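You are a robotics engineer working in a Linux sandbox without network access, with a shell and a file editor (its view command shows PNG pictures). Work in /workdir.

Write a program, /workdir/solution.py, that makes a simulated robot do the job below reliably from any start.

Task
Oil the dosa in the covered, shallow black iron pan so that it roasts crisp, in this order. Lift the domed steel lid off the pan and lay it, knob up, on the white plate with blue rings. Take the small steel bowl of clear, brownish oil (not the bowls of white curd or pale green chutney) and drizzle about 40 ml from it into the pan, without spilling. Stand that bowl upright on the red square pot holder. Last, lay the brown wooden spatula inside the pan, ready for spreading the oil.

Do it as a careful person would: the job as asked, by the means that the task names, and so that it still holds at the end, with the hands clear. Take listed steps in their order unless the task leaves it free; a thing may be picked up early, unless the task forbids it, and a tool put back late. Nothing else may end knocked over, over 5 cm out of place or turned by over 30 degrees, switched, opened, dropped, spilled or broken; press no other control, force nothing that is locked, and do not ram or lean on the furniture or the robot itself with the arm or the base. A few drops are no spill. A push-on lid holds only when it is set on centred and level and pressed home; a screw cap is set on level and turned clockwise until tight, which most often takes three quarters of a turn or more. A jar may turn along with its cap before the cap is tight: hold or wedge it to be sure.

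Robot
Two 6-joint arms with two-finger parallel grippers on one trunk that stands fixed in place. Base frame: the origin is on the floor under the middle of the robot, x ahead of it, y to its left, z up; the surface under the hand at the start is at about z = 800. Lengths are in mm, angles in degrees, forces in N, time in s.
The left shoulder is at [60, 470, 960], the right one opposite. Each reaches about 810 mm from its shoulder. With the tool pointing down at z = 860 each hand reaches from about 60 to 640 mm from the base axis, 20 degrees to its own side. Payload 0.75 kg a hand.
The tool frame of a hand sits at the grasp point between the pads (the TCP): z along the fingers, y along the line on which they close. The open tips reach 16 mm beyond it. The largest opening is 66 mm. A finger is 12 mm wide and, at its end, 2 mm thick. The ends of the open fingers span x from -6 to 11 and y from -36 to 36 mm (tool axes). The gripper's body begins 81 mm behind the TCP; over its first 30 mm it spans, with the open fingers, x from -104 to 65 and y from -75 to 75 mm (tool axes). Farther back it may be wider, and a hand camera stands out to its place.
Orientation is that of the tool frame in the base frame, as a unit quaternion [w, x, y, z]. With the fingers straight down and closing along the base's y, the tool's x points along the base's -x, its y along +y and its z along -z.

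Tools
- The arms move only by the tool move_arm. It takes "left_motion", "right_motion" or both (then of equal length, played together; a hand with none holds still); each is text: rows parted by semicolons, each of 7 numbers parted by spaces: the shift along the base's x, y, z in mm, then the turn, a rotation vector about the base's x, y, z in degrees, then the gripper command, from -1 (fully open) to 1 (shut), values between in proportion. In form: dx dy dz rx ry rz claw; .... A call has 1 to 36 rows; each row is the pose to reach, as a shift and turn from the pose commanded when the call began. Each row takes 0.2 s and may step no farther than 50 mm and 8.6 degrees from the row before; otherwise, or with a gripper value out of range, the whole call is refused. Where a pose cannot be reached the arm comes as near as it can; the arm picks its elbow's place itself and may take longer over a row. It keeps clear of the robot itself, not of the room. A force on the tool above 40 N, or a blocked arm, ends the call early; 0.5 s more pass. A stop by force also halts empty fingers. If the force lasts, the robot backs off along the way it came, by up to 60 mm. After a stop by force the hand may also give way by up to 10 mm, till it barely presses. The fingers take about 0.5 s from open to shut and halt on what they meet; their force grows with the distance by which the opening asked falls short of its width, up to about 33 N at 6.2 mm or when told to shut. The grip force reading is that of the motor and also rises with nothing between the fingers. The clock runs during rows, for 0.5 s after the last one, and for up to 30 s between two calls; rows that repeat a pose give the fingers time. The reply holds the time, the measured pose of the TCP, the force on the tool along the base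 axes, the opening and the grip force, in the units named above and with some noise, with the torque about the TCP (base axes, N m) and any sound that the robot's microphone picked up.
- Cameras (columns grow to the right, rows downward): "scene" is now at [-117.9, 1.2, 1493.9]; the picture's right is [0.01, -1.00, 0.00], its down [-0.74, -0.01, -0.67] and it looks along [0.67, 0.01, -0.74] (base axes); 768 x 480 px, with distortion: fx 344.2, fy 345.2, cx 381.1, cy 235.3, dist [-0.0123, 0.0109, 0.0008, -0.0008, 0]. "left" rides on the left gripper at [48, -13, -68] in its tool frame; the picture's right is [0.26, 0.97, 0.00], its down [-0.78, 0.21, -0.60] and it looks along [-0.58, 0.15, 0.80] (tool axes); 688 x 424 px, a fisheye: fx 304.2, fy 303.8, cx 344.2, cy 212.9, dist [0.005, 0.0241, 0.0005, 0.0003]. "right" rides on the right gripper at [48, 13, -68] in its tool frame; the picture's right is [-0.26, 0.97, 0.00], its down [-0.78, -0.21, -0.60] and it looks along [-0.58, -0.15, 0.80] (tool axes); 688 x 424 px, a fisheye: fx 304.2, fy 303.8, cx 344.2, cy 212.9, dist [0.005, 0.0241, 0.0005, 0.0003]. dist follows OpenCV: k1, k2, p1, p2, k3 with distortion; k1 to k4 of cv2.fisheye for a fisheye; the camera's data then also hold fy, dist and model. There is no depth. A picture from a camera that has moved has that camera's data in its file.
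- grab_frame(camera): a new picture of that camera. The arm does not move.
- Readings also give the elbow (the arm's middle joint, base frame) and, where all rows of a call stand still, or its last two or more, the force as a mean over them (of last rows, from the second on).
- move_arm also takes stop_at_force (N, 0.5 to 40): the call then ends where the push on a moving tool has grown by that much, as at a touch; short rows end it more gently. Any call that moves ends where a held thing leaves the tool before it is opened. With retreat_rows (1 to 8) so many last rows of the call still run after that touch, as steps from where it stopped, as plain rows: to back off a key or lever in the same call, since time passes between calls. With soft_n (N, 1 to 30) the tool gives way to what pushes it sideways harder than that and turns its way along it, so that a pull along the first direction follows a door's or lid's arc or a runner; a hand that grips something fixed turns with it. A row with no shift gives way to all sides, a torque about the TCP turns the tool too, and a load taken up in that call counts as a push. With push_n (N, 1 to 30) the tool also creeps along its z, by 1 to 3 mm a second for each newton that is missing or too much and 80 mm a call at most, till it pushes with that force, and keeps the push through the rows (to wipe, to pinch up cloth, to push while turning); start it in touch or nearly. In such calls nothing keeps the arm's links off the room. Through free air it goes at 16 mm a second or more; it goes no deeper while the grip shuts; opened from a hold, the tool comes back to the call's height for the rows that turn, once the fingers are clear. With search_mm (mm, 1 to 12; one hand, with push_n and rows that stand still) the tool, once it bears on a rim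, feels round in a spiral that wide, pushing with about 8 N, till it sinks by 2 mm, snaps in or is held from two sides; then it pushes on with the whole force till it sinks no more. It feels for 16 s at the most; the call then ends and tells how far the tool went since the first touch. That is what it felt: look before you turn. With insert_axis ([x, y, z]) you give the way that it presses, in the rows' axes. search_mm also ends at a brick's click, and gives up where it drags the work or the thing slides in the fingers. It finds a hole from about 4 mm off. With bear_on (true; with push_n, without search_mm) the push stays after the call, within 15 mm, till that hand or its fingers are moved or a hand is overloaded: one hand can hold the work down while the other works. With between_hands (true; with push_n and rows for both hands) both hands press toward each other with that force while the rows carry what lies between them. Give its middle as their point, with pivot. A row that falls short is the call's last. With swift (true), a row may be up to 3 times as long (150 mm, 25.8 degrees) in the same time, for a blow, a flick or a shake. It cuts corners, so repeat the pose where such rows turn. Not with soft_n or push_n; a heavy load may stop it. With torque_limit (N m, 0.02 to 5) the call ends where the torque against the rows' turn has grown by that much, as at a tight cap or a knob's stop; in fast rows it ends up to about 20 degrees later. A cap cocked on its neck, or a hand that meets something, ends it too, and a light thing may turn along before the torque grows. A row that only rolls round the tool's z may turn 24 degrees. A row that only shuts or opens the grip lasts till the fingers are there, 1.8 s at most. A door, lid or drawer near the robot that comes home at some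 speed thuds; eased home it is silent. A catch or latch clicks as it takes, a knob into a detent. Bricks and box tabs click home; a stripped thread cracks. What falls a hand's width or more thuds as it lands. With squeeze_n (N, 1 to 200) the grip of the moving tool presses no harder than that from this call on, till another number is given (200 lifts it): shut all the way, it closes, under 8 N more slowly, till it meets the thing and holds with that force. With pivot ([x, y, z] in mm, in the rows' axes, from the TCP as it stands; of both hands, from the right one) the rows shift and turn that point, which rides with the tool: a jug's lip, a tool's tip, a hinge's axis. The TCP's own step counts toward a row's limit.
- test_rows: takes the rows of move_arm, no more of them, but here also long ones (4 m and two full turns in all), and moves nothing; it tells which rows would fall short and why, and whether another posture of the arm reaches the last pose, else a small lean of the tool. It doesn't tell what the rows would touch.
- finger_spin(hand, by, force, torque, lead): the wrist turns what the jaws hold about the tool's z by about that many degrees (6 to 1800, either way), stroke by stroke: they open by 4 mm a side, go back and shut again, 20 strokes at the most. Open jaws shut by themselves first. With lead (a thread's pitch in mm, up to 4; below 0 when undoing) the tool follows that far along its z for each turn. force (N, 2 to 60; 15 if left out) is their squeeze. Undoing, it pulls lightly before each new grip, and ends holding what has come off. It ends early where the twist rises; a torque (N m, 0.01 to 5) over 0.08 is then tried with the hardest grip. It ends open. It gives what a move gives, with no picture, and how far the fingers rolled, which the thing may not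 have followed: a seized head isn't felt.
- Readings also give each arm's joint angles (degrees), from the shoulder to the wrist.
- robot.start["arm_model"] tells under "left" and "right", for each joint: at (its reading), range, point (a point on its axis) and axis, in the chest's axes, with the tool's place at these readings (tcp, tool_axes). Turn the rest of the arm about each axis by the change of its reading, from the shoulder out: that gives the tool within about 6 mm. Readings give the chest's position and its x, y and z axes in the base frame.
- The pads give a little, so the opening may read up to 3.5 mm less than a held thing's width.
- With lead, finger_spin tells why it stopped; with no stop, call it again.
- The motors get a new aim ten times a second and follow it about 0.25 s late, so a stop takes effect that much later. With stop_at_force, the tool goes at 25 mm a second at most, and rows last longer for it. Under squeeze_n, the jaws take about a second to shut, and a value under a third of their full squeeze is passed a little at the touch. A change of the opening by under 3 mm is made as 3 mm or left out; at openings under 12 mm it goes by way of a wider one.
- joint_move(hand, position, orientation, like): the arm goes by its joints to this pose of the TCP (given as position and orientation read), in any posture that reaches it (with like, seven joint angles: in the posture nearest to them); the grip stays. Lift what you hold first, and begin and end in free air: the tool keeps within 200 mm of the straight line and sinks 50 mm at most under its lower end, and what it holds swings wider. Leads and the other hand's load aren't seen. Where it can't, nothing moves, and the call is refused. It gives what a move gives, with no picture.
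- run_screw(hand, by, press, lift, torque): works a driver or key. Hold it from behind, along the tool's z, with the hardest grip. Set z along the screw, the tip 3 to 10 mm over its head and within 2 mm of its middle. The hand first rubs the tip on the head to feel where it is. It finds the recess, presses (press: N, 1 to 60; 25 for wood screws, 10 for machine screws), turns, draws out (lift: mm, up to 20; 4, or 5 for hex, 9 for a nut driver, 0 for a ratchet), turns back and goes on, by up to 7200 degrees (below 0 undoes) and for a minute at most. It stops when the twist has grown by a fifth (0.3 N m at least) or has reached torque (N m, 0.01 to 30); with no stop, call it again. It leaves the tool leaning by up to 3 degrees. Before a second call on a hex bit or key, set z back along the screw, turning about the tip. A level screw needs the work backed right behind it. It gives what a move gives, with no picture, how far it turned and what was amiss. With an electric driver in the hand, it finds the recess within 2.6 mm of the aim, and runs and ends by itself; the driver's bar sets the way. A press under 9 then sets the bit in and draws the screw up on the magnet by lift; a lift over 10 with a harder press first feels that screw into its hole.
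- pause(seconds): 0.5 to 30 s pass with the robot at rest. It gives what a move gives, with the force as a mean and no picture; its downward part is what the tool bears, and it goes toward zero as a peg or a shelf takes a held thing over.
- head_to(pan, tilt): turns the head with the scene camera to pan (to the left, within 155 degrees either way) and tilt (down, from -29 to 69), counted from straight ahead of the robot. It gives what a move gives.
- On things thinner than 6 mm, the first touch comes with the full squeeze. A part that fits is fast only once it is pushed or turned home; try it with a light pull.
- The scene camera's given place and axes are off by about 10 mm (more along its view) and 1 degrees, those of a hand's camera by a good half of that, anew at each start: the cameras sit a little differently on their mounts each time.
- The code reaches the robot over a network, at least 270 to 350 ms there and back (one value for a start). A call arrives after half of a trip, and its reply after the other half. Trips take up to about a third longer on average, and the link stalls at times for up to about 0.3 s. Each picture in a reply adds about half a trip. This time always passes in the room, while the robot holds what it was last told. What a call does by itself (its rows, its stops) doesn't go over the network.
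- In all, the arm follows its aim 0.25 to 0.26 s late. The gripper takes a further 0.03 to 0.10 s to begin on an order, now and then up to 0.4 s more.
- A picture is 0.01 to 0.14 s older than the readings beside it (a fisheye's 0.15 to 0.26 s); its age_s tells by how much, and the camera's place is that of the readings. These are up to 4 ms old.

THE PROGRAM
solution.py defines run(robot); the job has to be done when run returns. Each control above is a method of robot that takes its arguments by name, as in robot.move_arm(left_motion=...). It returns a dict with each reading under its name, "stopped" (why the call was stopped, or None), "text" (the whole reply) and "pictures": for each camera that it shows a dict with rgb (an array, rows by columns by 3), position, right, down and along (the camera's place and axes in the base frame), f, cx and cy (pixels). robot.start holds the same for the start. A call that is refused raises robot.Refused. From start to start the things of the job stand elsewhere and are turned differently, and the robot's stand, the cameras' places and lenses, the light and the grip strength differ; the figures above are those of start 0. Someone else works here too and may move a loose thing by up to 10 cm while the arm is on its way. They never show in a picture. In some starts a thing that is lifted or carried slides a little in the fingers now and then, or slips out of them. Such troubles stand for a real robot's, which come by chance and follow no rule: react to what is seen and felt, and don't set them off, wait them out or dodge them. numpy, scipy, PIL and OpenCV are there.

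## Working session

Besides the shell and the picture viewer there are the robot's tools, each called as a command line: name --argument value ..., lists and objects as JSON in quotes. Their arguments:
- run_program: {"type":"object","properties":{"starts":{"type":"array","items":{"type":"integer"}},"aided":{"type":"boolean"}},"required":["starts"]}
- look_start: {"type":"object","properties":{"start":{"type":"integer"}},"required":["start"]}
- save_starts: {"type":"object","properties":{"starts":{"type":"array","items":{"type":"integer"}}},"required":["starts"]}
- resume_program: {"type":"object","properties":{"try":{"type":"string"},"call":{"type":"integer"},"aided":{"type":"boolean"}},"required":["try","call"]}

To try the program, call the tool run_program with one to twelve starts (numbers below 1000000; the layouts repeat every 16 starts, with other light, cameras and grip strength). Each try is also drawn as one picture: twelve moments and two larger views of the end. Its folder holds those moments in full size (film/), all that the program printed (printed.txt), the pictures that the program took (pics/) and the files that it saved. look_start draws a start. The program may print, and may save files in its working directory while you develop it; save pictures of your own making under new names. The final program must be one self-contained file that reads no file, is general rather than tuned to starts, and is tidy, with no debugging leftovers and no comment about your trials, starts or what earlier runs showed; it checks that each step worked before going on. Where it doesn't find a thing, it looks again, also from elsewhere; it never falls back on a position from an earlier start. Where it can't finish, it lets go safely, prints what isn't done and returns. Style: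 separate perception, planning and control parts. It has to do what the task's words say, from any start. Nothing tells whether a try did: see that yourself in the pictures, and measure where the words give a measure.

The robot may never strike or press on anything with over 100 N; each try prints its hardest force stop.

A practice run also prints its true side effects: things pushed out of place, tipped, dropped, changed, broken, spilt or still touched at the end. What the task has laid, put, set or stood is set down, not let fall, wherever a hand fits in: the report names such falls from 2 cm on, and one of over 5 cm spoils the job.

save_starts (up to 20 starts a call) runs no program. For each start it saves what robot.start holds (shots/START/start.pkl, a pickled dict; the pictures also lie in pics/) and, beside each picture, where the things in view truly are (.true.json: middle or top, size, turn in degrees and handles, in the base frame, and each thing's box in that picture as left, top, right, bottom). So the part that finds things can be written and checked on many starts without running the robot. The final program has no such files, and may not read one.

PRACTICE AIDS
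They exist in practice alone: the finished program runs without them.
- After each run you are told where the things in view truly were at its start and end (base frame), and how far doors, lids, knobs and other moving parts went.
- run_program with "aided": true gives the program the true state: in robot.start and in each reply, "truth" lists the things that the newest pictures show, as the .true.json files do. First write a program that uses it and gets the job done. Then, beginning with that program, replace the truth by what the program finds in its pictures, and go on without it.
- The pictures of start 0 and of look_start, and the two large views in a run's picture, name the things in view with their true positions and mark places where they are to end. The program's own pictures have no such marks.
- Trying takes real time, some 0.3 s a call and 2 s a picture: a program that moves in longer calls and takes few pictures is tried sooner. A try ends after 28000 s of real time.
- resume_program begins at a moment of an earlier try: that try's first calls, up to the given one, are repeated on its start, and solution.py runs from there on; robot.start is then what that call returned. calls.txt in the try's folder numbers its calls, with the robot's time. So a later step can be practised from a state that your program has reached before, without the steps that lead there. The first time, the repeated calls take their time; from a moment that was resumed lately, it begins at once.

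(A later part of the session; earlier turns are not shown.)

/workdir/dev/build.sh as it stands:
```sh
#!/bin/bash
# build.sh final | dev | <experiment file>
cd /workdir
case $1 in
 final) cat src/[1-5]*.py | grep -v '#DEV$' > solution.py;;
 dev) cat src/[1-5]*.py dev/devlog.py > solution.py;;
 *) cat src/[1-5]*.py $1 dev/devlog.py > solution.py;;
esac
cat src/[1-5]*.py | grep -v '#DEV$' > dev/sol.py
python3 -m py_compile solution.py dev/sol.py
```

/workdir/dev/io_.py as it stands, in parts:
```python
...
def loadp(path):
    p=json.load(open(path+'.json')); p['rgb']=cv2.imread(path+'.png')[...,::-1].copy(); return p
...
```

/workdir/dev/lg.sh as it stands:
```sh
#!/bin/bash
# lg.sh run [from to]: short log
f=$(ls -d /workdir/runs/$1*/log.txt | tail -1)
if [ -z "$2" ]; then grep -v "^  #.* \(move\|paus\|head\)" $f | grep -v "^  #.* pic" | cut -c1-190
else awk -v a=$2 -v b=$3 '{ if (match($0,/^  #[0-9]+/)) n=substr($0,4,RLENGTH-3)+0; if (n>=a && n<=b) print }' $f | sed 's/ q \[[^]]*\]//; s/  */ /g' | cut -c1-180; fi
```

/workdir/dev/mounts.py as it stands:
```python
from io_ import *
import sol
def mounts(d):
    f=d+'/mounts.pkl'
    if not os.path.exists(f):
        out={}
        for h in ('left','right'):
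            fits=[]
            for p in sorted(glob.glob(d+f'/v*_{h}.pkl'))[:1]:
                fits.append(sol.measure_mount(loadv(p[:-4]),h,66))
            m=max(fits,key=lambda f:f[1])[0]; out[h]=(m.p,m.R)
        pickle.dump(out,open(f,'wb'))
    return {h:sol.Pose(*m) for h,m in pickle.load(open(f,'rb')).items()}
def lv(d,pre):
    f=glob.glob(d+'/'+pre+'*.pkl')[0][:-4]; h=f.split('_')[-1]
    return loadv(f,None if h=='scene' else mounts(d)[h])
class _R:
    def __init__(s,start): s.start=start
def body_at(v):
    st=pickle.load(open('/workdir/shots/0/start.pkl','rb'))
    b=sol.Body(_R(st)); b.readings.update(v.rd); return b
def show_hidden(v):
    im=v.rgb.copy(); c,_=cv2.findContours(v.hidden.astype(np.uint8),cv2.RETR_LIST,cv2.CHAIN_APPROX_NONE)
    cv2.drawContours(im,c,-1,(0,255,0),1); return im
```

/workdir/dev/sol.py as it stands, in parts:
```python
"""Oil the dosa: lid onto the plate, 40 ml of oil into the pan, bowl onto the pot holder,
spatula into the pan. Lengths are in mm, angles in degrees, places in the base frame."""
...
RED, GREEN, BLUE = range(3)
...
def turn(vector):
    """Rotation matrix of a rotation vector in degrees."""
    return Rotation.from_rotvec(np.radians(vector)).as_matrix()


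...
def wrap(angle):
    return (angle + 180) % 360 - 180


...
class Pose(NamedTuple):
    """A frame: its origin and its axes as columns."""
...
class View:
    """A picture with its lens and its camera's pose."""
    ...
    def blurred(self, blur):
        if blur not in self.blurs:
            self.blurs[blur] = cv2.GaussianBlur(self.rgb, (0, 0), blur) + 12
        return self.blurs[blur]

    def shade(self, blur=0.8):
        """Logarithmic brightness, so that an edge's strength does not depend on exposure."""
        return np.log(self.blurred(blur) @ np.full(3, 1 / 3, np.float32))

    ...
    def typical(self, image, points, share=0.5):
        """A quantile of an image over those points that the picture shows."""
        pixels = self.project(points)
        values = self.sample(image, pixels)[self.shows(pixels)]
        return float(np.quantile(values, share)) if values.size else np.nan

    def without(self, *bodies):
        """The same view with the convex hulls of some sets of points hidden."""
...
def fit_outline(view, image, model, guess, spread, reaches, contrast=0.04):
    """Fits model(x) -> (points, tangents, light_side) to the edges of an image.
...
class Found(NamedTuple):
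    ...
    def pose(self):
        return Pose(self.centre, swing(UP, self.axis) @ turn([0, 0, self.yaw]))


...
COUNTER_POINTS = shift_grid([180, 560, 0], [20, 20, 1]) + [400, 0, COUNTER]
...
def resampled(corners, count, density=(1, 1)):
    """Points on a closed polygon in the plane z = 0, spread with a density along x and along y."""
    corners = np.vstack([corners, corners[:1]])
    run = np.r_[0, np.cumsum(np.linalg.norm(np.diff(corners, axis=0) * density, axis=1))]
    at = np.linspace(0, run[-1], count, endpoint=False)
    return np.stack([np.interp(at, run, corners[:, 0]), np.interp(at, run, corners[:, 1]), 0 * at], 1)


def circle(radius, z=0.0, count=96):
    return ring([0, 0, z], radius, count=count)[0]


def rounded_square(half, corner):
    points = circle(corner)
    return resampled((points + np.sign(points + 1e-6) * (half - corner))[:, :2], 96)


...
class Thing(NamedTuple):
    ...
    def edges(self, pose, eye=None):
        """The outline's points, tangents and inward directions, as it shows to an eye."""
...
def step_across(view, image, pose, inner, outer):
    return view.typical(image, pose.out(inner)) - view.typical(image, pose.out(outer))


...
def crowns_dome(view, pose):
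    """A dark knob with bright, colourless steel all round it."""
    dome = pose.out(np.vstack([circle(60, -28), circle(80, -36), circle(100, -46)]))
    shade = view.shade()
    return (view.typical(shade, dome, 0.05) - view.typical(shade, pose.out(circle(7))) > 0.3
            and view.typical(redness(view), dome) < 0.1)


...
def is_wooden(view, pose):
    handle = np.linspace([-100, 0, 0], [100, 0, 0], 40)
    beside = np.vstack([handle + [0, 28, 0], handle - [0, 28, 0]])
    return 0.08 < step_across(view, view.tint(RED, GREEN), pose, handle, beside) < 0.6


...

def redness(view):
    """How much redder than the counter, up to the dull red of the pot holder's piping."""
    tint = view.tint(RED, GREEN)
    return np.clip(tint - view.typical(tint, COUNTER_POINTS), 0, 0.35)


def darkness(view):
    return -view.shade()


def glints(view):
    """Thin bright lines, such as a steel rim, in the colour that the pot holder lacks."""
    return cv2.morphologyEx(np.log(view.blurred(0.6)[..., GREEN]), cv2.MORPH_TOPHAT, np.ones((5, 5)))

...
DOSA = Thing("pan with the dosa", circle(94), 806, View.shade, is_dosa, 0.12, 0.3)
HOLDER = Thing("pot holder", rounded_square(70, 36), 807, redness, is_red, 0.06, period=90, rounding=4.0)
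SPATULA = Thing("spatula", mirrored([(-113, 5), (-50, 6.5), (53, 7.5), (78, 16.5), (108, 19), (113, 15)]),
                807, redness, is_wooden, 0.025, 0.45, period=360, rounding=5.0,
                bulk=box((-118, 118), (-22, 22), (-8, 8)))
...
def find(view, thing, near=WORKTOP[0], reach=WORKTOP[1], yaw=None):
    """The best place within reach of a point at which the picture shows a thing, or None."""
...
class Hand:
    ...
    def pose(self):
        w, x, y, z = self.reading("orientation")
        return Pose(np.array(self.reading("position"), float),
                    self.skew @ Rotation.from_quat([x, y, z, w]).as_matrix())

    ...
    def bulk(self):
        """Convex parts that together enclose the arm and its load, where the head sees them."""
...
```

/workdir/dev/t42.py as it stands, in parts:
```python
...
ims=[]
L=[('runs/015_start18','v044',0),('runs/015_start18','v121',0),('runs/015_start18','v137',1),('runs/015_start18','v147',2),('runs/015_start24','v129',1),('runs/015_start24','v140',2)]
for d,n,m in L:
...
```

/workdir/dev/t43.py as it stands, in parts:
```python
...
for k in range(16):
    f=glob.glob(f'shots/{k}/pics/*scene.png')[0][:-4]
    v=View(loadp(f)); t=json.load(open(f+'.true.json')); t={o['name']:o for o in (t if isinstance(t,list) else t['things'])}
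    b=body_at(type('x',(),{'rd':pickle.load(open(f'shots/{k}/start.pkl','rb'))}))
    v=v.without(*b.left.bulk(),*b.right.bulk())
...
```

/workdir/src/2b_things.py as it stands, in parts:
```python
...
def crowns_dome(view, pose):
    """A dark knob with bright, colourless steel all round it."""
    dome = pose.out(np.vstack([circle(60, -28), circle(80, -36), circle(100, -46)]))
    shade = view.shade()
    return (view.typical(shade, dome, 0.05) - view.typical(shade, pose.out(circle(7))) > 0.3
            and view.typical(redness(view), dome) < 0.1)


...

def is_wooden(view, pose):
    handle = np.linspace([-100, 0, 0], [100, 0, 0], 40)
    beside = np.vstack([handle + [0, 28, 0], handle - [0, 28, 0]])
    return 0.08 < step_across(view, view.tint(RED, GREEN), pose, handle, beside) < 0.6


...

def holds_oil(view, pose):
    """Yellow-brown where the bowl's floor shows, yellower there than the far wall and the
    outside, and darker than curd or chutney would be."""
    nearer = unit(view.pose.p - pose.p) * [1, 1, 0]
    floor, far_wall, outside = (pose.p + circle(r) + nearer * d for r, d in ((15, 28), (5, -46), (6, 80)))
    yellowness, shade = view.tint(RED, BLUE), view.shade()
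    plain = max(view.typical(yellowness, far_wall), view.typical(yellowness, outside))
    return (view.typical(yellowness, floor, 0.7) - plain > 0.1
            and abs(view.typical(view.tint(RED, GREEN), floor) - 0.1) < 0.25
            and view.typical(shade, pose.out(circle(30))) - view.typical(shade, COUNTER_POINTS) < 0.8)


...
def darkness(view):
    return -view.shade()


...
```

View /tmp/m.png

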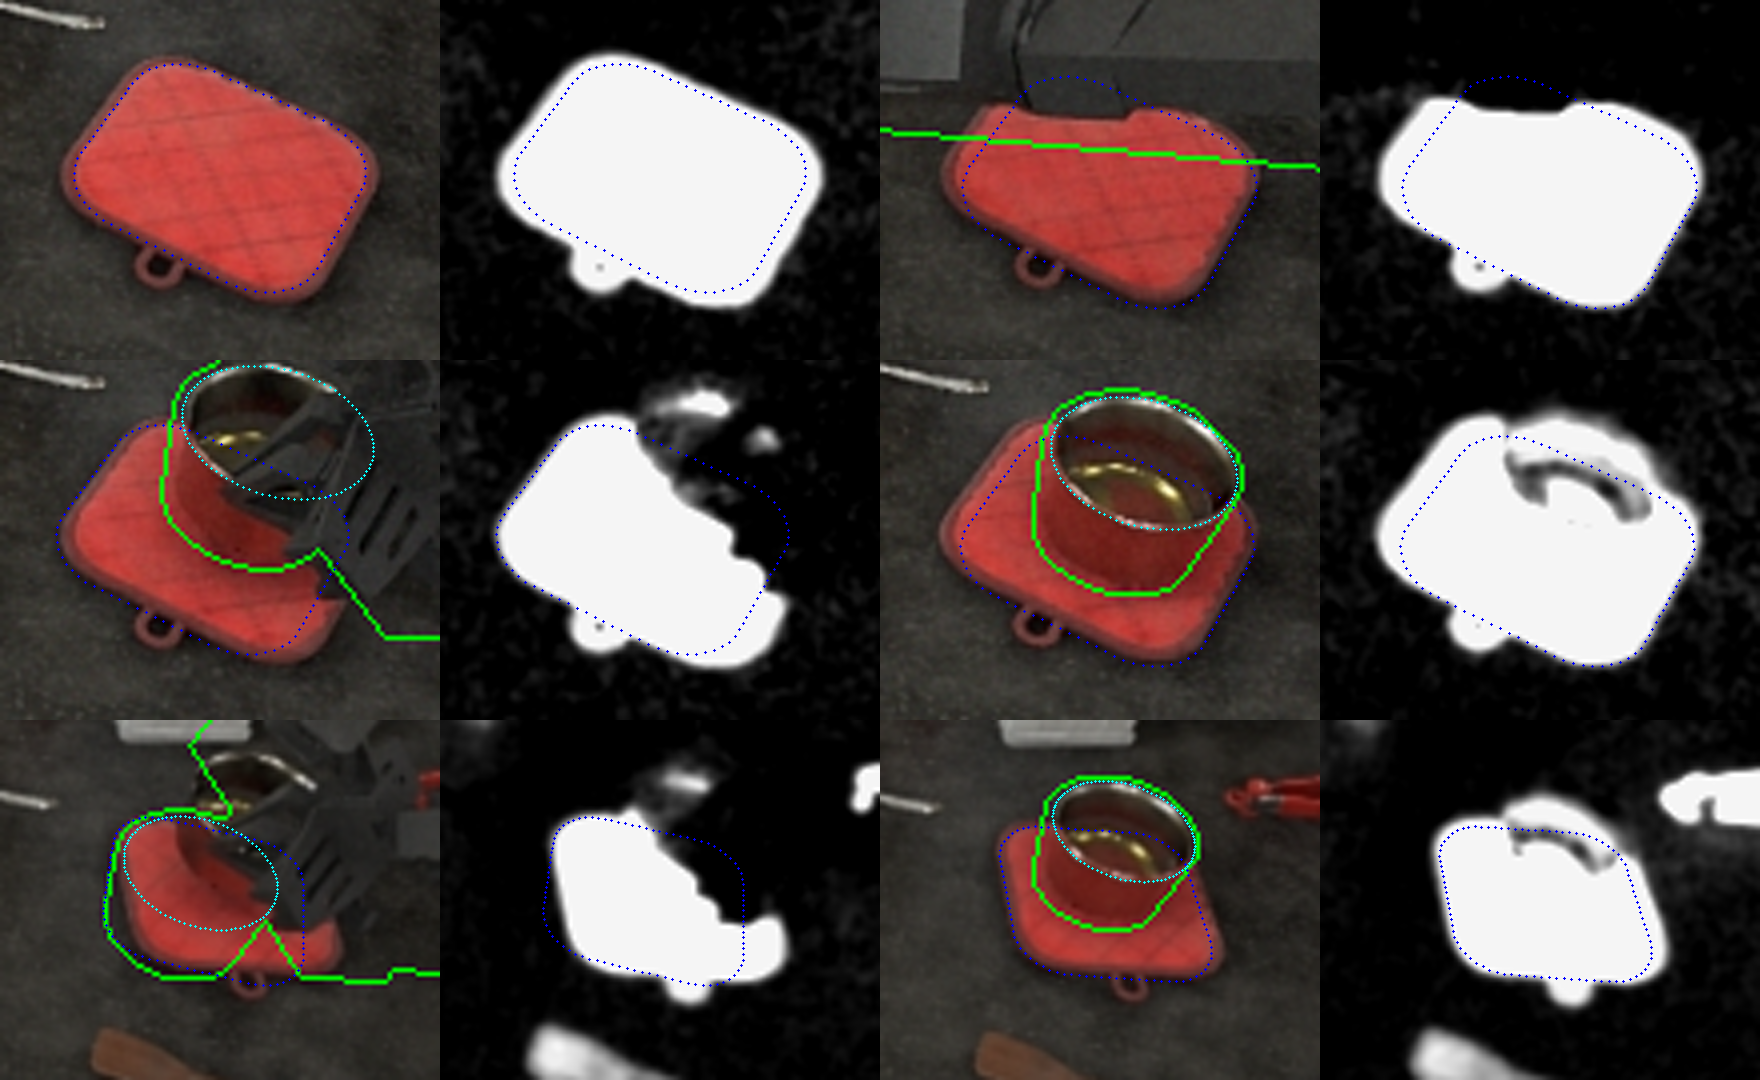

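```bash
cd /workdir && cat > dev/t44.py <<'E'
from mounts import *
import sol
from sol import *
def scene(k):
    f=glob.glob(f'shots/{k}/pics/*scene.png')[0][:-4]
    v=View(loadp(f)); t=json.load(open(f+'.true.json')); v.truth={o['name']:o for o in (t if isinstance(t,list) else t['things'])}
    v.rd=pickle.load(open(f'shots/{k}/start.pkl','rb')); b=body_at(v)
    return v.without(*b.left.bulk(),*b.right.bulk())
vs=[scene(k) for k in range(2,16)]+[lv('runs/015_start18','v044'),lv('runs/015_start24','v026')]
def ex(view):
    c=view.blurred(0.8); r=c[...,0]-c[...,1]
    base=view.typical(r,COUNTER_POINTS); lum=view.typical(c[...,1],COUNTER_POINTS)
    return np.clip((r-base)/lum,0,0.6)
for v in vs:
    h=v.truth['pot holder']; f=find(v,HOLDER,np.array(h['centre'],float),(60,60))
    out=[]
    for im in (redness(v),ex(v)):
        def model(x):
            pts=circle(36+x[4]); pts=pts+np.sign(circle(1)+1e-6)*(70+x[3]-36-x[4])*[1,1,0]
            T=HOLDER._replace(outline=resampled(pts[:,:2],96))
            return T.edges(Pose(f.centre+[x[0],x[1],0],turn([0,0,f.yaw+x[2]])),v.pose.p)
        x,s=fit_outline(v,im,model,np.zeros(5),np.array([30,30,5,20,20.]),(5,4,3,2,1.5),0.06)
        out+=[x[3]+70,x[4]+36,s*100]
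    print(h['size'],v.focal[0].round(),np.array(out))
E
python3 -c "
import sys; sys.path.insert(0,'dev'); exec(open('dev/t44.py').read())"
```

```text
[142.0, 161.0, 12.0] 390.0 [76.6 40.8 95.2 74.  37.9 99.3]
[142.0, 161.0, 12.0] 351.0 [ 75.8  38.7 100.   73.2  36.2 100. ]
[142.0, 161.0, 12.0] 395.0 [ 77.9  40.3  94.8  75.2  38.1 100. ]
[142.0, 161.0, 12.0] 293.0 [ 80.   42.3  95.7  76.8  39.3 100. ]
[142.0, 161.0, 12.0] 383.0 [78.2 38.7 96.4 75.7 37.2 99.9]
[142.0, 161.0, 12.0] 294.0 [ 79.   43.5  95.6  75.3  38.2 100. ]
[142.0, 161.0, 12.0] 327.0 [ 79.4  42.4  95.1  76.   38.1 100. ]
[142.0, 161.0, 12.0] 319.0 [ 78.6  40.9  95.3  75.7  38.3 100. ]
[142.0, 161.0, 12.0] 318.0 [ 78.6  44.2  95.4  75.   38.3 100. ]
[142.0, 161.0, 12.0] 355.0 [ 78.7  40.8  95.8  76.   39.  100. ]
[142.0, 161.0, 12.0] 354.0 [ 79.6  42.   96.1  76.7  39.3 100. ]
[142.0, 161.0, 12.0] 392.0 [ 76.8  40.5  96.4  74.3  37.  100. ]
[142.0, 161.0, 12.0] 306.0 [ 77.8  42.6  95.1  74.4  38.3 100. ]
[142.0, 161.0, 12.0] 322.0 [ 76.4  39.8  94.6  73.8  35.6 100. ]
[142.0, 161.0, 12.0] 403.0 [78.  41.4 94.6 75.7 39.  99.4]
[142.0, 161.0, 12.0] 300.0 [ 77.9  44.5  93.4  74.8  40.3 100. ]
```

```bash
cd /workdir && python3 - <<'E'
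p='src/2b_things.py'; s=open(p).read()
a=s.index('def redness(view):'); b=s.index('def darkness')
s=s[:a]+'''def redness(view):
    """How much redder than the counter, up to the dull red of the pot holder's piping."""
    red, green = view.blurred(0.8)[..., RED], view.blurred(0.8)[..., GREEN]
    excess = red - green - view.typical(red - green, COUNTER_POINTS)
    return np.clip(excess / view.typical(green, COUNTER_POINTS), 0, 0.6)


def brownness(view):
    tint = view.tint(RED, GREEN)
    return np.clip(tint - view.typical(tint, COUNTER_POINTS), 0, 1)


'''+s[b:]
s=s.replace("and view.typical(redness(view), dome) < 0.1)","and view.typical(brownness(view), dome) < 0.1)")
s=s.replace("rounded_square(70, 36), 807, redness, is_red, 0.06, period=90","rounded_square(75, 38), 807, redness, is_red, 0.08, 0.7, period=90")
s=s.replace("807, redness, is_wooden","807, brownness, is_wooden")
s=s.replace("return 0.08 < step_across(view, view.tint(RED, GREEN), pose, handle, beside) < 0.6","return 0.08 < step_across(view, brownness(view), pose, handle, beside) < 0.6")
open(p,'w').write(s)
E
dev/build.sh dev
cat > dev/t45.py <<'E'
from mounts import *
import sol
from sol import *
def scene(k):
    f=glob.glob(f'shots/{k}/pics/*scene.png')[0][:-4]
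    v=View(loadp(f)); t=json.load(open(f+'.true.json')); v.truth={o['name']:o for o in (t if isinstance(t,list) else t['things'])}
    v.rd=pickle.load(open(f'shots/{k}/start.pkl','rb')); b=body_at(v)
    return v.without(*b.left.bulk(),*b.right.bulk())
if __name__=='__main__':
  vs=[scene(k) for k in range(0,16)]+[lv('runs/015_start18','v044'),lv('runs/015_start24','v026')]
  for v in vs:
    h=v.truth['pot holder']; f=find(v,HOLDER); s=v.truth['wooden spatula']
    out=[find(v,SPATULA._replace(image=im,contrast=c)) for im,c in ((brownness,.025),(redness,.03),(redness,.05))]
    print(f and (f.centre-h['centre'])[:2],f and round(f.support,2),*[(o and (o.centre-s['centre'])[:2], o and round(o.support,2)) for o in out])
  for n in ('v144','v148','v150'):
    v=lv('runs/015_start24',n)
    print(*[(o.centre,round(o.support,2)) for o in [find(v,SPATULA._replace(image=im,contrast=c),np.array([260,-360,807.]),(60,60)) for im,c in ((brownness,.025),(redness,.03),(redness,.05))] if o])
E
python3 -c "
import sys; sys.path.insert(0,'dev'); exec(open('dev/t45.py').read()); exec(open('dev/t42.py').read())" | sed 's/array//g'
```

```text
[18.1 -5.5] 1.0 (([ 2.8, -3.8]), 0.78) (([ 3. , -3.8]), 0.95) (([ 2.9, -4. ]), 0.84)
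[ 10.7 -29.6] 1.0 (([ 13.5, -27. ]), 0.64) (([ 15. , -33.4]), 0.97) (([ 14.8, -30.5]), 0.86)
[ 1.2 -8.5] 0.99 (([-9.2,  0.5]), 0.69) (([-8.5,  2.2]), 1.0) (([-8.5,  2.3]), 0.93)
[-20.6  23.7] 1.0 (([-7.7, 29.7]), 0.87) (([-6.5, 26.4]), 0.99) (([-7. , 28.5]), 0.88)
[-12.3  -3.5] 1.0 (([ -6.4, -12.2]), 0.7) (([ -5.3, -13.1]), 0.97) (([ -5.4, -12.1]), 0.85)
[ 36.  -13.1] 1.0 (([23.6, -5.8]), 0.84) (([23.5, -4.2]), 0.99) (([23.6, -5.8]), 0.89)
[-13.8  -7.2] 1.0 (([-7.2, -5.7]), 0.82) (([-7.1, -7.3]), 0.99) (([-6.9, -6.6]), 0.9)
[ 5.7 -4.4] 1.0 (([3.4, 6.3]), 0.75) (([4.7, 5. ]), 0.99) (([4.6, 5.4]), 0.89)
[ 27.  -10.2] 1.0 (([10.7, -6.1]), 0.61) (([12.3, -8.1]), 0.99) (([12.5, -7.8]), 0.9)
[ -1.7 -15.1] 1.0 (([  9.2, -16.8]), 0.76) (([  9.1, -15.5]), 0.96) (([  9.2, -16.9]), 0.86)
[ 2.8 10.1] 1.0 (([ 6.5, -1.9]), 0.8) (([ 7. , -1.1]), 1.0) (([ 7. , -0.8]), 0.96)
[-14.4  -1.9] 1.0 (([-8.5, -4.8]), 0.78) (([-7.7, -4.5]), 0.99) (([-7.7, -4.6]), 0.86)
[ 13.2 -12. ] 1.0 (([ 22.3, -16. ]), 0.77) (([ 22.7, -15.4]), 1.0) (([ 22.6, -15. ]), 0.92)
[-19.3  -4.8] 1.0 (([-14. , -13.4]), 0.71) (([-13.5, -15.4]), 0.96) (([-13.2, -14.4]), 0.85)
[-7.5 -4.2] 1.0 (([617.6, -39.3]), 0.75) (([605.3,  18.9]), 0.96) (([605.3,  18.3]), 0.93)
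[-16.3   4.8] 1.0 (([-18.7,  -8.4]), 0.91) (([-18. ,  -9.4]), 1.0) (([-18. ,  -9.3]), 0.94)
[9.3 0.5] 0.99 (([-1.4,  4.9]), 0.7) (([-1. ,  6.2]), 0.99) (([-0.9,  6.2]), 0.93)
[ 9.4 -3.9] 1.0 (([ 0., -6.]), 0.69) (([ 0.8, -7.3]), 0.98) (([ 0.6, -7.7]), 0.87)
(([ 263.5, -368.3,  813.4]), 0.98) (([ 265.6, -363.9,  810. ]), 0.98) (([ 265.8, -363.6,  809.7]), 0.89)
(([ 261.9, -366.5,  811.9]), 0.96) (([ 264.6, -360.6,  811.5]), 0.95) (([ 265.1, -359.8,  810.5]), 0.86)
(([ 265.6, -360.3,  811.2]), 0.99) (([ 266.3, -358.3,  811.8]), 1.0) (([ 266.6, -357.9,  811.5]), 0.88)
v044 [ 471. -303.  806.] [ 480.3 -302.5  807. ] 0.9911287625630697
v121 [ 471. -303.  806.] [ 481.5 -303.3  807. ] 0.9888852677255306
  bowl [ 473. -317.  898.] [ 470.9 -307.9  898. ] 0.7311640977859497
v137 [ 471. -303.  806.] [ 481.1 -303.   807. ] 0.9663823237184619
  bowl [ 478. -314.  872.] [ 476.3 -306.6  872. ] 0.8522005875905355
v147 [ 475. -301.  806.] [ 484.4 -300.3  807. ] 0.9878725618929476
  bowl [ 461. -372.  902.] [ 392.5 -315.   902. ] 0.31726372241973877
v129 [ 444. -374.  806.] [ 447.  -362.2  807. ] 0.45511307827261993
  bowl [ 466. -370.  872.] [ 460.5 -370.5  872. ] 0.9200444221496582
v140 [ 446. -373.  806.] [ 454.9 -376.5  807. ] 0.9966065312775088
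```

```bash
cd /workdir && python3 - <<'E'
p='src/2b_things.py'; s=open(p).read()
a=s.index('def brownness(view):'); b=s.index('def darkness')
s=s[:a]+s[b:]
s=s.replace('''    shade = view.shade()
    return (view.typical(shade, dome, 0.05) - view.typical(shade, pose.out(circle(7))) > 0.3
            and view.typical(brownness(view), dome) < 0.1)''','''    shade, tint = view.shade(), view.tint(RED, GREEN)
    return (view.typical(shade, dome, 0.05) - view.typical(shade, pose.out(circle(7))) > 0.3
            and view.typical(tint, dome) - view.typical(tint, COUNTER_POINTS) < 0.1)''')
a=s.index('def is_wooden'); b=s.index('def holds_oil')
s=s[:a]+'''def steps_to_handle(view, image, pose):
    """By how much the image is lighter on the spatula's handle than on either side of it."""
    handle = np.linspace([-75, 0, 0], [75, 0, 0], 30)
    return [step_across(view, image, pose, handle, handle + [0, aside, 0]) for aside in (-24, 24)]


def is_wooden(view, pose):
    return all(0.08 < step < 0.6 for step in steps_to_handle(view, view.tint(RED, GREEN), pose))


def lies_on_dosa(view, pose):
    return all(step > 0.2 for step in steps_to_handle(view, darkness(view), pose))


'''+s[b:]
s=s.replace("807, brownness, is_wooden, 0.025, 0.45","807, redness, is_wooden, 0.03, 0.65")
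open(p,'w').write(s)
E
dev/build.sh dev
python3 - <<'E'
import sys; sys.path.insert(0,'/workdir/dev')
from t45 import *
for k in range(16):
    v=scene(k); s=v.truth['wooden spatula']; o=find(v,SPATULA)
    print(k,o and ((o.centre-s['centre'])[:2],round(o.support,2),round(wrap(o.yaw-s['yaw'])),np.round(steps_to_handle(v,v.tint(RED,GREEN),o.pose),2)*100))
E
```

```text
0 (array([ 3. , -3.8]), 0.95, -1, array([21., 21.]))
1 (array([ 15. , -33.4]), 0.97, 1, array([23., 23.]))
2 (array([-8.5,  2.2]), 1.0, 0, array([23., 23.]))
3 (array([-6.5, 26.4]), 0.99, 0, array([22., 22.]))
4 (array([ -5.3, -13.1]), 0.97, 0, array([25., 25.]))
5 (array([23.5, -5.7]), 1.0, 0, array([23., 24.]))
6 (array([-7.1, -7.3]), 0.99, -1, array([22., 23.]))
7 (array([4.5, 5.6]), 0.99, 1, array([23., 23.]))
8 (array([12.3, -8.1]), 0.99, 0, array([19., 19.]))
9 (array([  9.1, -15.5]), 0.96, 0, array([24., 24.]))
10 (array([ 7. , -1.1]), 1.0, 0, array([23., 23.]))
11 (array([-7.8, -5. ]), 0.99, -1, array([21., 21.]))
12 (array([ 23. , -16.2]), 1.0, 2, array([23., 23.]))
13 (array([-13.5, -15.4]), 0.96, 0, array([22., 22.]))
14 (array([ -6.7, -20. ]), 0.93, 1, array([21., 21.]))
15 (array([-18. ,  -9.4]), 1.0, 0, array([22., 22.]))
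```

run_program --starts '[24,23]' --aided true

```text
start 24: the program ran to its end; ended at 629 s after 283 calls; force stops 1, the hardest at 40 N; side effects: none; picture: runs/016_start24/film.png
truly, at the start (base frame, mm): steel pan lid middle [400.0, 0.0, 852.0], turned -90.0 degrees; dinner plate middle [380.0, 320.0, 812.0], turned -90.0 degrees; steel oil bowl middle [688.0, -166.0, 831.0], turned -90.0 degrees; iron dosa pan middle [400.0, 0.0, 813.0], turned -90.0 degrees; pot holder middle [444.0, -374.0, 806.0], turned 85.0 degrees; wooden spatula middle [272.0, -348.0, 807.0], turned 64.0 degrees; right burner knob middle [588.0, 25.0, 881.0], turned to 0.0 degrees (shut 0.0, open 170.0); middle burner knob middle [588.0, 257.0, 881.0], turned to 0.0 degrees (shut 0.0, open 170.0); oil spoon middle [565.0, -200.0, 807.0], turned 82.0 degrees; low pan support middle [778.0, 26.0, 925.0], turned -45.0 degrees; burner head middle [778.0, 26.0, 913.0], turned -90.0 degrees; drip tray middle [778.0, 26.0, 905.0], turned -70.0 degrees
truly, at the end (base frame, mm): steel pan lid middle [373.0, 306.0, 851.0], turned -92.0 degrees; dinner plate middle [380.0, 320.0, 812.0], turned -90.0 degrees; steel oil bowl middle [467.0, -372.0, 841.0], turned -91.0 degrees; iron dosa pan middle [400.0, 0.0, 813.0], turned -90.0 degrees; pot holder middle [446.0, -373.0, 806.0], turned 85.0 degrees; wooden spatula middle [423.0, 0.0, 821.0], turned 48.0 degrees; iron turner middle [260.0, 491.0, 804.0], turned -90.0 degrees; left burner knob middle [588.0, 483.0, 881.0], turned to 0.0 degrees (shut 0.0, open 170.0); lid middle [690.0, -395.0, 1079.0], turned 180.0 degrees; dish cloth middle [303.0, -703.0, 801.0], its own corners [[224.0, -618.0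, 801.0], [219.0, -777.0, 801.0], [378.0, -785.0, 801.0], [383.0, -625.0, 801.0]], 100% lying open; paprika jar middle [690.0, -395.0, 1045.0], turned 180.0 degrees; lid middle [685.0, -395.0, 957.0], turned 180.0 degrees; middle burner knob middle [588.0, 257.0, 881.0], turned to 0.0 degrees (shut 0.0, open 170.0); cinnamon jar middle [685.0, -395.0, 923.0], turned 180.0 degrees; tongs middle [564.0, -645.0, 815.0], turned -90.0 degrees
truly, parts that move: right burner knob turns from 0 (shut) to 170 (open) degrees: 0 at the start, 0 to 0 on the way, 0 at the end; middle burner knob turns from 0 (shut) to 170 (open) degrees: 0 at the start, 0 to 0 on the way, 0 at the end; left burner knob turns from 0 (shut) to 170 (open) degrees: 0 at the start, 0 to 0 on the way, 0 at the end; top right drawers drawer slides from 0 (shut) to 475 (open) mm: 0 at the start, 0 to 0 on the way, 0 at the end; right pot cupboard door turns from 0 (shut) to 108 (open) degrees: 0 at the start, 0 to 0 on the way, 0 at the end; second right drawers drawer slides from 0 (shut) to 475 (open) mm: 0 at the start, 0 to 0 on the way, 0 at the end
The step did not hold; doing it again.
The step did not hold; doing it again.
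Trouble: the spatula is not where it was seen.
Trouble: the spatula is not where it was seen.
Trouble: the spatula is not where it was seen.
Not done: lay the spatula in the pan

start 23: the program ran to its end; ended at 515 s after 247 calls; force stops 2, the hardest at 60 N; side effects: none; picture: runs/016_start23/film.png
truly, at the start (base frame, mm): steel pan lid middle [400.0, 0.0, 852.0], turned -90.0 degrees; dinner plate middle [380.0, 320.0, 812.0], turned -90.0 degrees; steel oil bowl middle [688.0, -166.0, 831.0], turned -90.0 degrees; iron dosa pan middle [400.0, 0.0, 813.0], turned -90.0 degrees; pot holder middle [449.0, -381.0, 806.0], turned 6.0 degrees; wooden spatula middle [271.0, -416.0, 807.0], turned 103.0 degrees; right burner knob middle [588.0, 25.0, 881.0], turned to 0.0 degrees (shut 0.0, open 170.0); oil spoon middle [565.0, -200.0, 807.0], turned 82.0 degrees; middle burner knob middle [588.0, 257.0, 881.0], turned to 0.0 degrees (shut 0.0, open 170.0)
truly, at the end (base frame, mm): steel pan lid middle [377.0, 315.0, 851.0], turned -91.0 degrees; dinner plate middle [380.0, 320.0, 812.0], turned -90.0 degrees; steel oil bowl middle [443.0, -400.0, 841.0], turned -98.0 degrees; iron dosa pan middle [400.0, 0.0, 813.0], turned -90.0 degrees; pot holder middle [450.0, -381.0, 806.0], turned 6.0 degrees; wooden spatula middle [394.0, 6.0, 823.0], turned 51.0 degrees; iron turner middle [260.0, 491.0, 804.0], turned -90.0 degrees; left burner knob middle [588.0, 483.0, 881.0], turned to 0.0 degrees (shut 0.0, open 170.0); lid middle [690.0, -395.0, 1079.0], turned 180.0 degrees; paprika jar middle [690.0, -395.0, 1045.0], turned 180.0 degrees; dish cloth middle [303.0, -703.0, 801.0], its own corners [[224.0, -618.0, 801.0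], [219.0, -777.0, 801.0], [378.0, -785.0, 801.0], [383.0, -625.0, 801.0]], 100% lying open; lid middle [685.0, -395.0, 957.0], turned 180.0 degrees; middle burner knob middle [588.0, 257.0, 881.0], turned to 0.0 degrees (shut 0.0, open 170.0); cinnamon jar middle [685.0, -395.0, 923.0], turned 180.0 degrees; tongs middle [564.0, -645.0, 815.0], turned -90.0 degrees
truly, parts that move: right burner knob turns from 0 (shut) to 170 (open) degrees: 0 at the start, 0 to 0 on the way, 0 at the end; middle burner knob turns from 0 (shut) to 170 (open) degrees: 0 at the start, 0 to 0 on the way, 0 at the end; left burner knob turns from 0 (shut) to 170 (open) degrees: 0 at the start, 0 to 0 on the way, 0 at the end; top right drawers drawer slides from 0 (shut) to 475 (open) mm: 0 at the start, 0 to 0 on the way, 0 at the end; second right drawers drawer slides from 0 (shut) to 475 (open) mm: 0 at the start, 0 to 0 on the way, 0 at the end
Trouble: the fingers missed the spatula.
Trouble: the fingers missed the spatula.
The step did not hold; doing it again.
Trouble: the spatula is not where it was seen.
Trouble: the spatula is not where it was seen.
Not done: lay the spatula in the pan
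```

```bash
cd /workdir && dev/lg.sh 016_start24 | tail -32; echo; dev/lg.sh 016_start23
```

```text
followed pan with the dosa <[394.9 -10.1 806. ] tilt [-0. -0.] sup 0.98 yaw 0>
gauge <[388.1  15.9 911.1] tilt [-4. -1.] sup 0.83 yaw 0> off [ 0.5 -6.2 13.9] read [0.1 0.2] depth 27.82 [-2.4 -0.3] 1.0
POUR asked 36.07 reached 36.14 poured 40.07 bias -2.36
followed pot holder <[ 455.2 -378.   807. ] tilt [-0.  0.] sup 1.00 yaw 85>
followed pot holder <[ 453.4 -377.3  807. ] tilt [0.1 0.1] sup 1.00 yaw 86>
followed pot holder <[ 454.8 -376.9  807. ] tilt [0.1 0.1] sup 1.00 yaw 85>
lies oil bowl <[ 461.  -371.9  873. ] tilt [-0.  0.] sup 0.87 yaw 0> 9.67
followed pan with the dosa <[390.6  -6.  806. ] tilt [-0.1 -0. ] sup 0.93 yaw 0>
located spatula <[ 272.7 -355.2  807. ] tilt [-0. -0.] sup 0.99 yaw 65>
sighted spatula <[ 257.3 -357.2  810.6] tilt [-0.2 -1.7] sup 0.97 yaw 67>
homing spatula <[ 260.7 -359.9  809.6] tilt [1.  0.9] sup 0.94 yaw 67>
homing spatula <[ 264.7 -357.5  811.2] tilt [1.8 1.3] sup 1.00 yaw 67>
followed pan with the dosa <[398.1 -10.9 806. ] tilt [-0. -0.] sup 0.80 yaw 0>
followed pan with the dosa <[389.5  -6.3 806. ] tilt [-0.1 -0. ] sup 0.92 yaw 0>
located spatula <[365.2  -7.5 808.9] tilt [-0.6  1. ] sup 0.86 yaw 49>
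sighted spatula <[385.1   4.5 802. ] tilt [1.7 0.8] sup 0.76 yaw 54>
homing spatula <[388.   -2.  813.7] tilt [1.7 1.5] sup 0.76 yaw 54>
homing spatula <[387.8  -1.5 813.3] tilt [1.4 1.4] sup 0.77 yaw 54>
homing spatula <[387.7  -4.7 817.5] tilt [2.7 2.9] sup 0.81 yaw 54>
followed pan with the dosa <[388.4  -7.1 806. ] tilt [-0. -0.] sup 0.82 yaw 0>
followed pan with the dosa <[388.5  -8.9 806. ] tilt [0. 0.] sup 0.79 yaw 0>
located spatula <[414.    9.7 817. ] tilt [-0.2 -1.7] sup 0.74 yaw 51>
sighted spatula None
TROUBLE the spatula is not where it was seen
followed pan with the dosa <[391.  -14.8 806. ] tilt [-0.  -0.1] sup 0.83 yaw 0>
located spatula <[406.9  20.3 811.5] tilt [-1.5 -2.9] sup 0.67 yaw 51>
sighted spatula None
TROUBLE the spatula is not where it was seen
followed pan with the dosa <[390.6 -14.5 806. ] tilt [ 0.  -0.1] sup 0.80 yaw 0>
located spatula <[407.3  21.9 811.5] tilt [-1.3 -2.9] sup 0.67 yaw 51>
sighted spatula None
TROUBLE the spatula is not where it was seen

mount left [-2.3 -5.1  3.7] 1.0
mount right [ 8.6  2.2 -9.2] 1.0
located plate <[380.1 301.  823. ] tilt [-0.2  0.2] sup 1.00 yaw 0>
located lid <[401.1 -16.9 824. ] tilt [-0.1  0.2] sup 0.96 yaw 0>
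sighted lid <[396.9  -8.3 828. ] tilt [0.8 1.9] sup 0.93 yaw 0>
homing lid's knob <[399.2  -3.7 883.4] tilt [ 0.6 -0.5] sup 0.85 yaw 0>
followed lid <[401.4 -17.  824. ] tilt [-0.1  0.2] sup 0.95 yaw 0>
followed plate <[379.  301.1 823. ] tilt [-0.   0.1] sup 1.00 yaw 0>
followed plate <[380.1 301.  823. ] tilt [-0.2  0.2] sup 1.00 yaw 0>
lies lid's knob <[372.6 295.1 880.5] tilt [-0.  0.] sup 0.83 yaw 0> 9.55
located pot holder <[ 459.1 -414.3  807. ] tilt [-0.2  0. ] sup 1.00 yaw 6>
located pan with the dosa <[403.5 -16.8 806. ] tilt [-0.1 -0.1] sup 0.92 yaw 0>
located oil bowl <[ 696.4 -181.9  861. ] tilt [-0.2  0. ] sup 0.74 yaw 0>
sighted oil bowl <[ 681.4 -169.4  860.7] tilt [-2.1  2. ] sup 0.91 yaw 0>
homing oil bowl <[ 683.2 -158.2  856.7] tilt [0.3 0.6] sup 0.94 yaw 0>
homing oil bowl <[ 687.  -157.7  856.8] tilt [-0.1  0.1] sup 0.79 yaw 0>
followed pan with the dosa <[401.5 -16.3 806. ] tilt [ 0. -0.] sup 0.87 yaw 0>
gauge <[379.9  27.6 910.3] tilt [-0.2 -0.4] sup 0.80 yaw 0> off [ 3.7 -6.4 11.4] read [-0.3  0.1] depth 20.84 [-0.7 -0.2] 1.0
followed pan with the dosa <[400.1 -16.5 806. ] tilt [ 0. -0.] sup 0.92 yaw 0>
gauge <[378.8  26.1 908.7] tilt [-0.2 -1. ] sup 0.83 yaw 0> off [ 3.8 -6.  11.8] read [-0.2 -0.1] depth 23.53 [-0.7 -0.2] 1.0
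POUR asked 29.75 reached 29.76 poured 14.66 bias -0.27
followed pan with the dosa <[401.4 -15.9 806. ] tilt [ 0. -0.] sup 0.84 yaw 0>
gauge <[378.7  26.8 909.5] tilt [-0.1 -1.2] sup 0.79 yaw 0> off [ 3.3 -5.  12.4] read [-0.2  0.2] depth 28.51 [-1.  -0.2] 1.0
POUR asked 34.38 reached 34.57 poured 41.81 bias -0.15
followed pot holder <[ 457.5 -413.7  807. ] tilt [-0.  0.] sup 1.00 yaw 7>
followed pot holder <[ 458.3 -414.2  807. ] tilt [-0.1 -0. ] sup 1.00 yaw 5>
followed pot holder <[ 459.1 -413.5  807. ] tilt [-0.1 -0. ] sup 1.00 yaw 5>
lies oil bowl <[ 449.6 -419.5  873. ] tilt [-0.2  0.1] sup 0.87 yaw 0> 10.86
followed pan with the dosa <[397.8 -13.5 806. ] tilt [-0.2 -0.1] sup 0.94 yaw 0>
located spatula <[ 278.8 -438.5  807. ] tilt [-0.   0.1] sup 1.00 yaw 104>
sighted spatula <[ 254.9 -417.4  810.7] tilt [-0.1 -0.5] sup 0.75 yaw 106>
homing spatula <[ 263.3 -417.9  804.5] tilt [ 0.5 -1.6] sup 0.76 yaw 107>
homing spatula <[ 263.8 -419.   806.6] tilt [ 0.4 -0.9] sup 0.79 yaw 107>
homing spatula <[ 268.  -419.5  806.2] tilt [ 0.8 -0.9] sup 0.82 yaw 107>
TROUBLE the fingers missed the spatula
followed pan with the dosa <[399.3 -12.9 806. ] tilt [-0.2 -0. ] sup 0.90 yaw 0>
located spatula <[ 272.9 -439.8  807. ] tilt [-0.   0.1] sup 1.00 yaw 102>
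sighted spatula <[ 248.3 -418.1  807.2] tilt [ 0.4 -0.6] sup 0.74 yaw 105>
homing spatula <[ 257.8 -419.1  805.2] tilt [0.3 0.1] sup 0.77 yaw 105>
homing spatula <[ 262.7 -420.8  806.6] tilt [ 0.7 -0.1] sup 0.79 yaw 106>
TROUBLE the fingers missed the spatula
followed pan with the dosa <[398.2 -13.1 806. ] tilt [-0.2 -0.1] sup 0.92 yaw 0>
located spatula <[ 270.  -440.9  807. ] tilt [-0.   0.1] sup 1.00 yaw 101>
sighted spatula <[ 246.4 -421.7  806.4] tilt [-0.  -0.3] sup 0.71 yaw 103>
homing spatula <[ 254.4 -418.9  804. ] tilt [0.2 0.1] sup 0.72 yaw 104>
homing spatula <[ 259.6 -421.7  806.8] tilt [0.3 0.4] sup 0.79 yaw 104>
followed pan with the dosa <[404.9 -16.8 806. ] tilt [-0. -0.] sup 0.79 yaw 0>
followed pan with the dosa <[397.8 -13.3 806. ] tilt [-0.2 -0. ] sup 0.88 yaw 0>
located spatula <[372.8   4.3 806.7] tilt [1.  0.1] sup 0.67 yaw 53>
sighted spatula None
TROUBLE the spatula is not where it was seen
followed pan with the dosa <[399.3 -13.3 806. ] tilt [-0.2 -0.1] sup 0.87 yaw 0>
located spatula <[372.2   3.1 806.6] tilt [ 1.  -0.5] sup 0.70 yaw 53>
sighted spatula None
TROUBLE the spatula is not where it was seen
```

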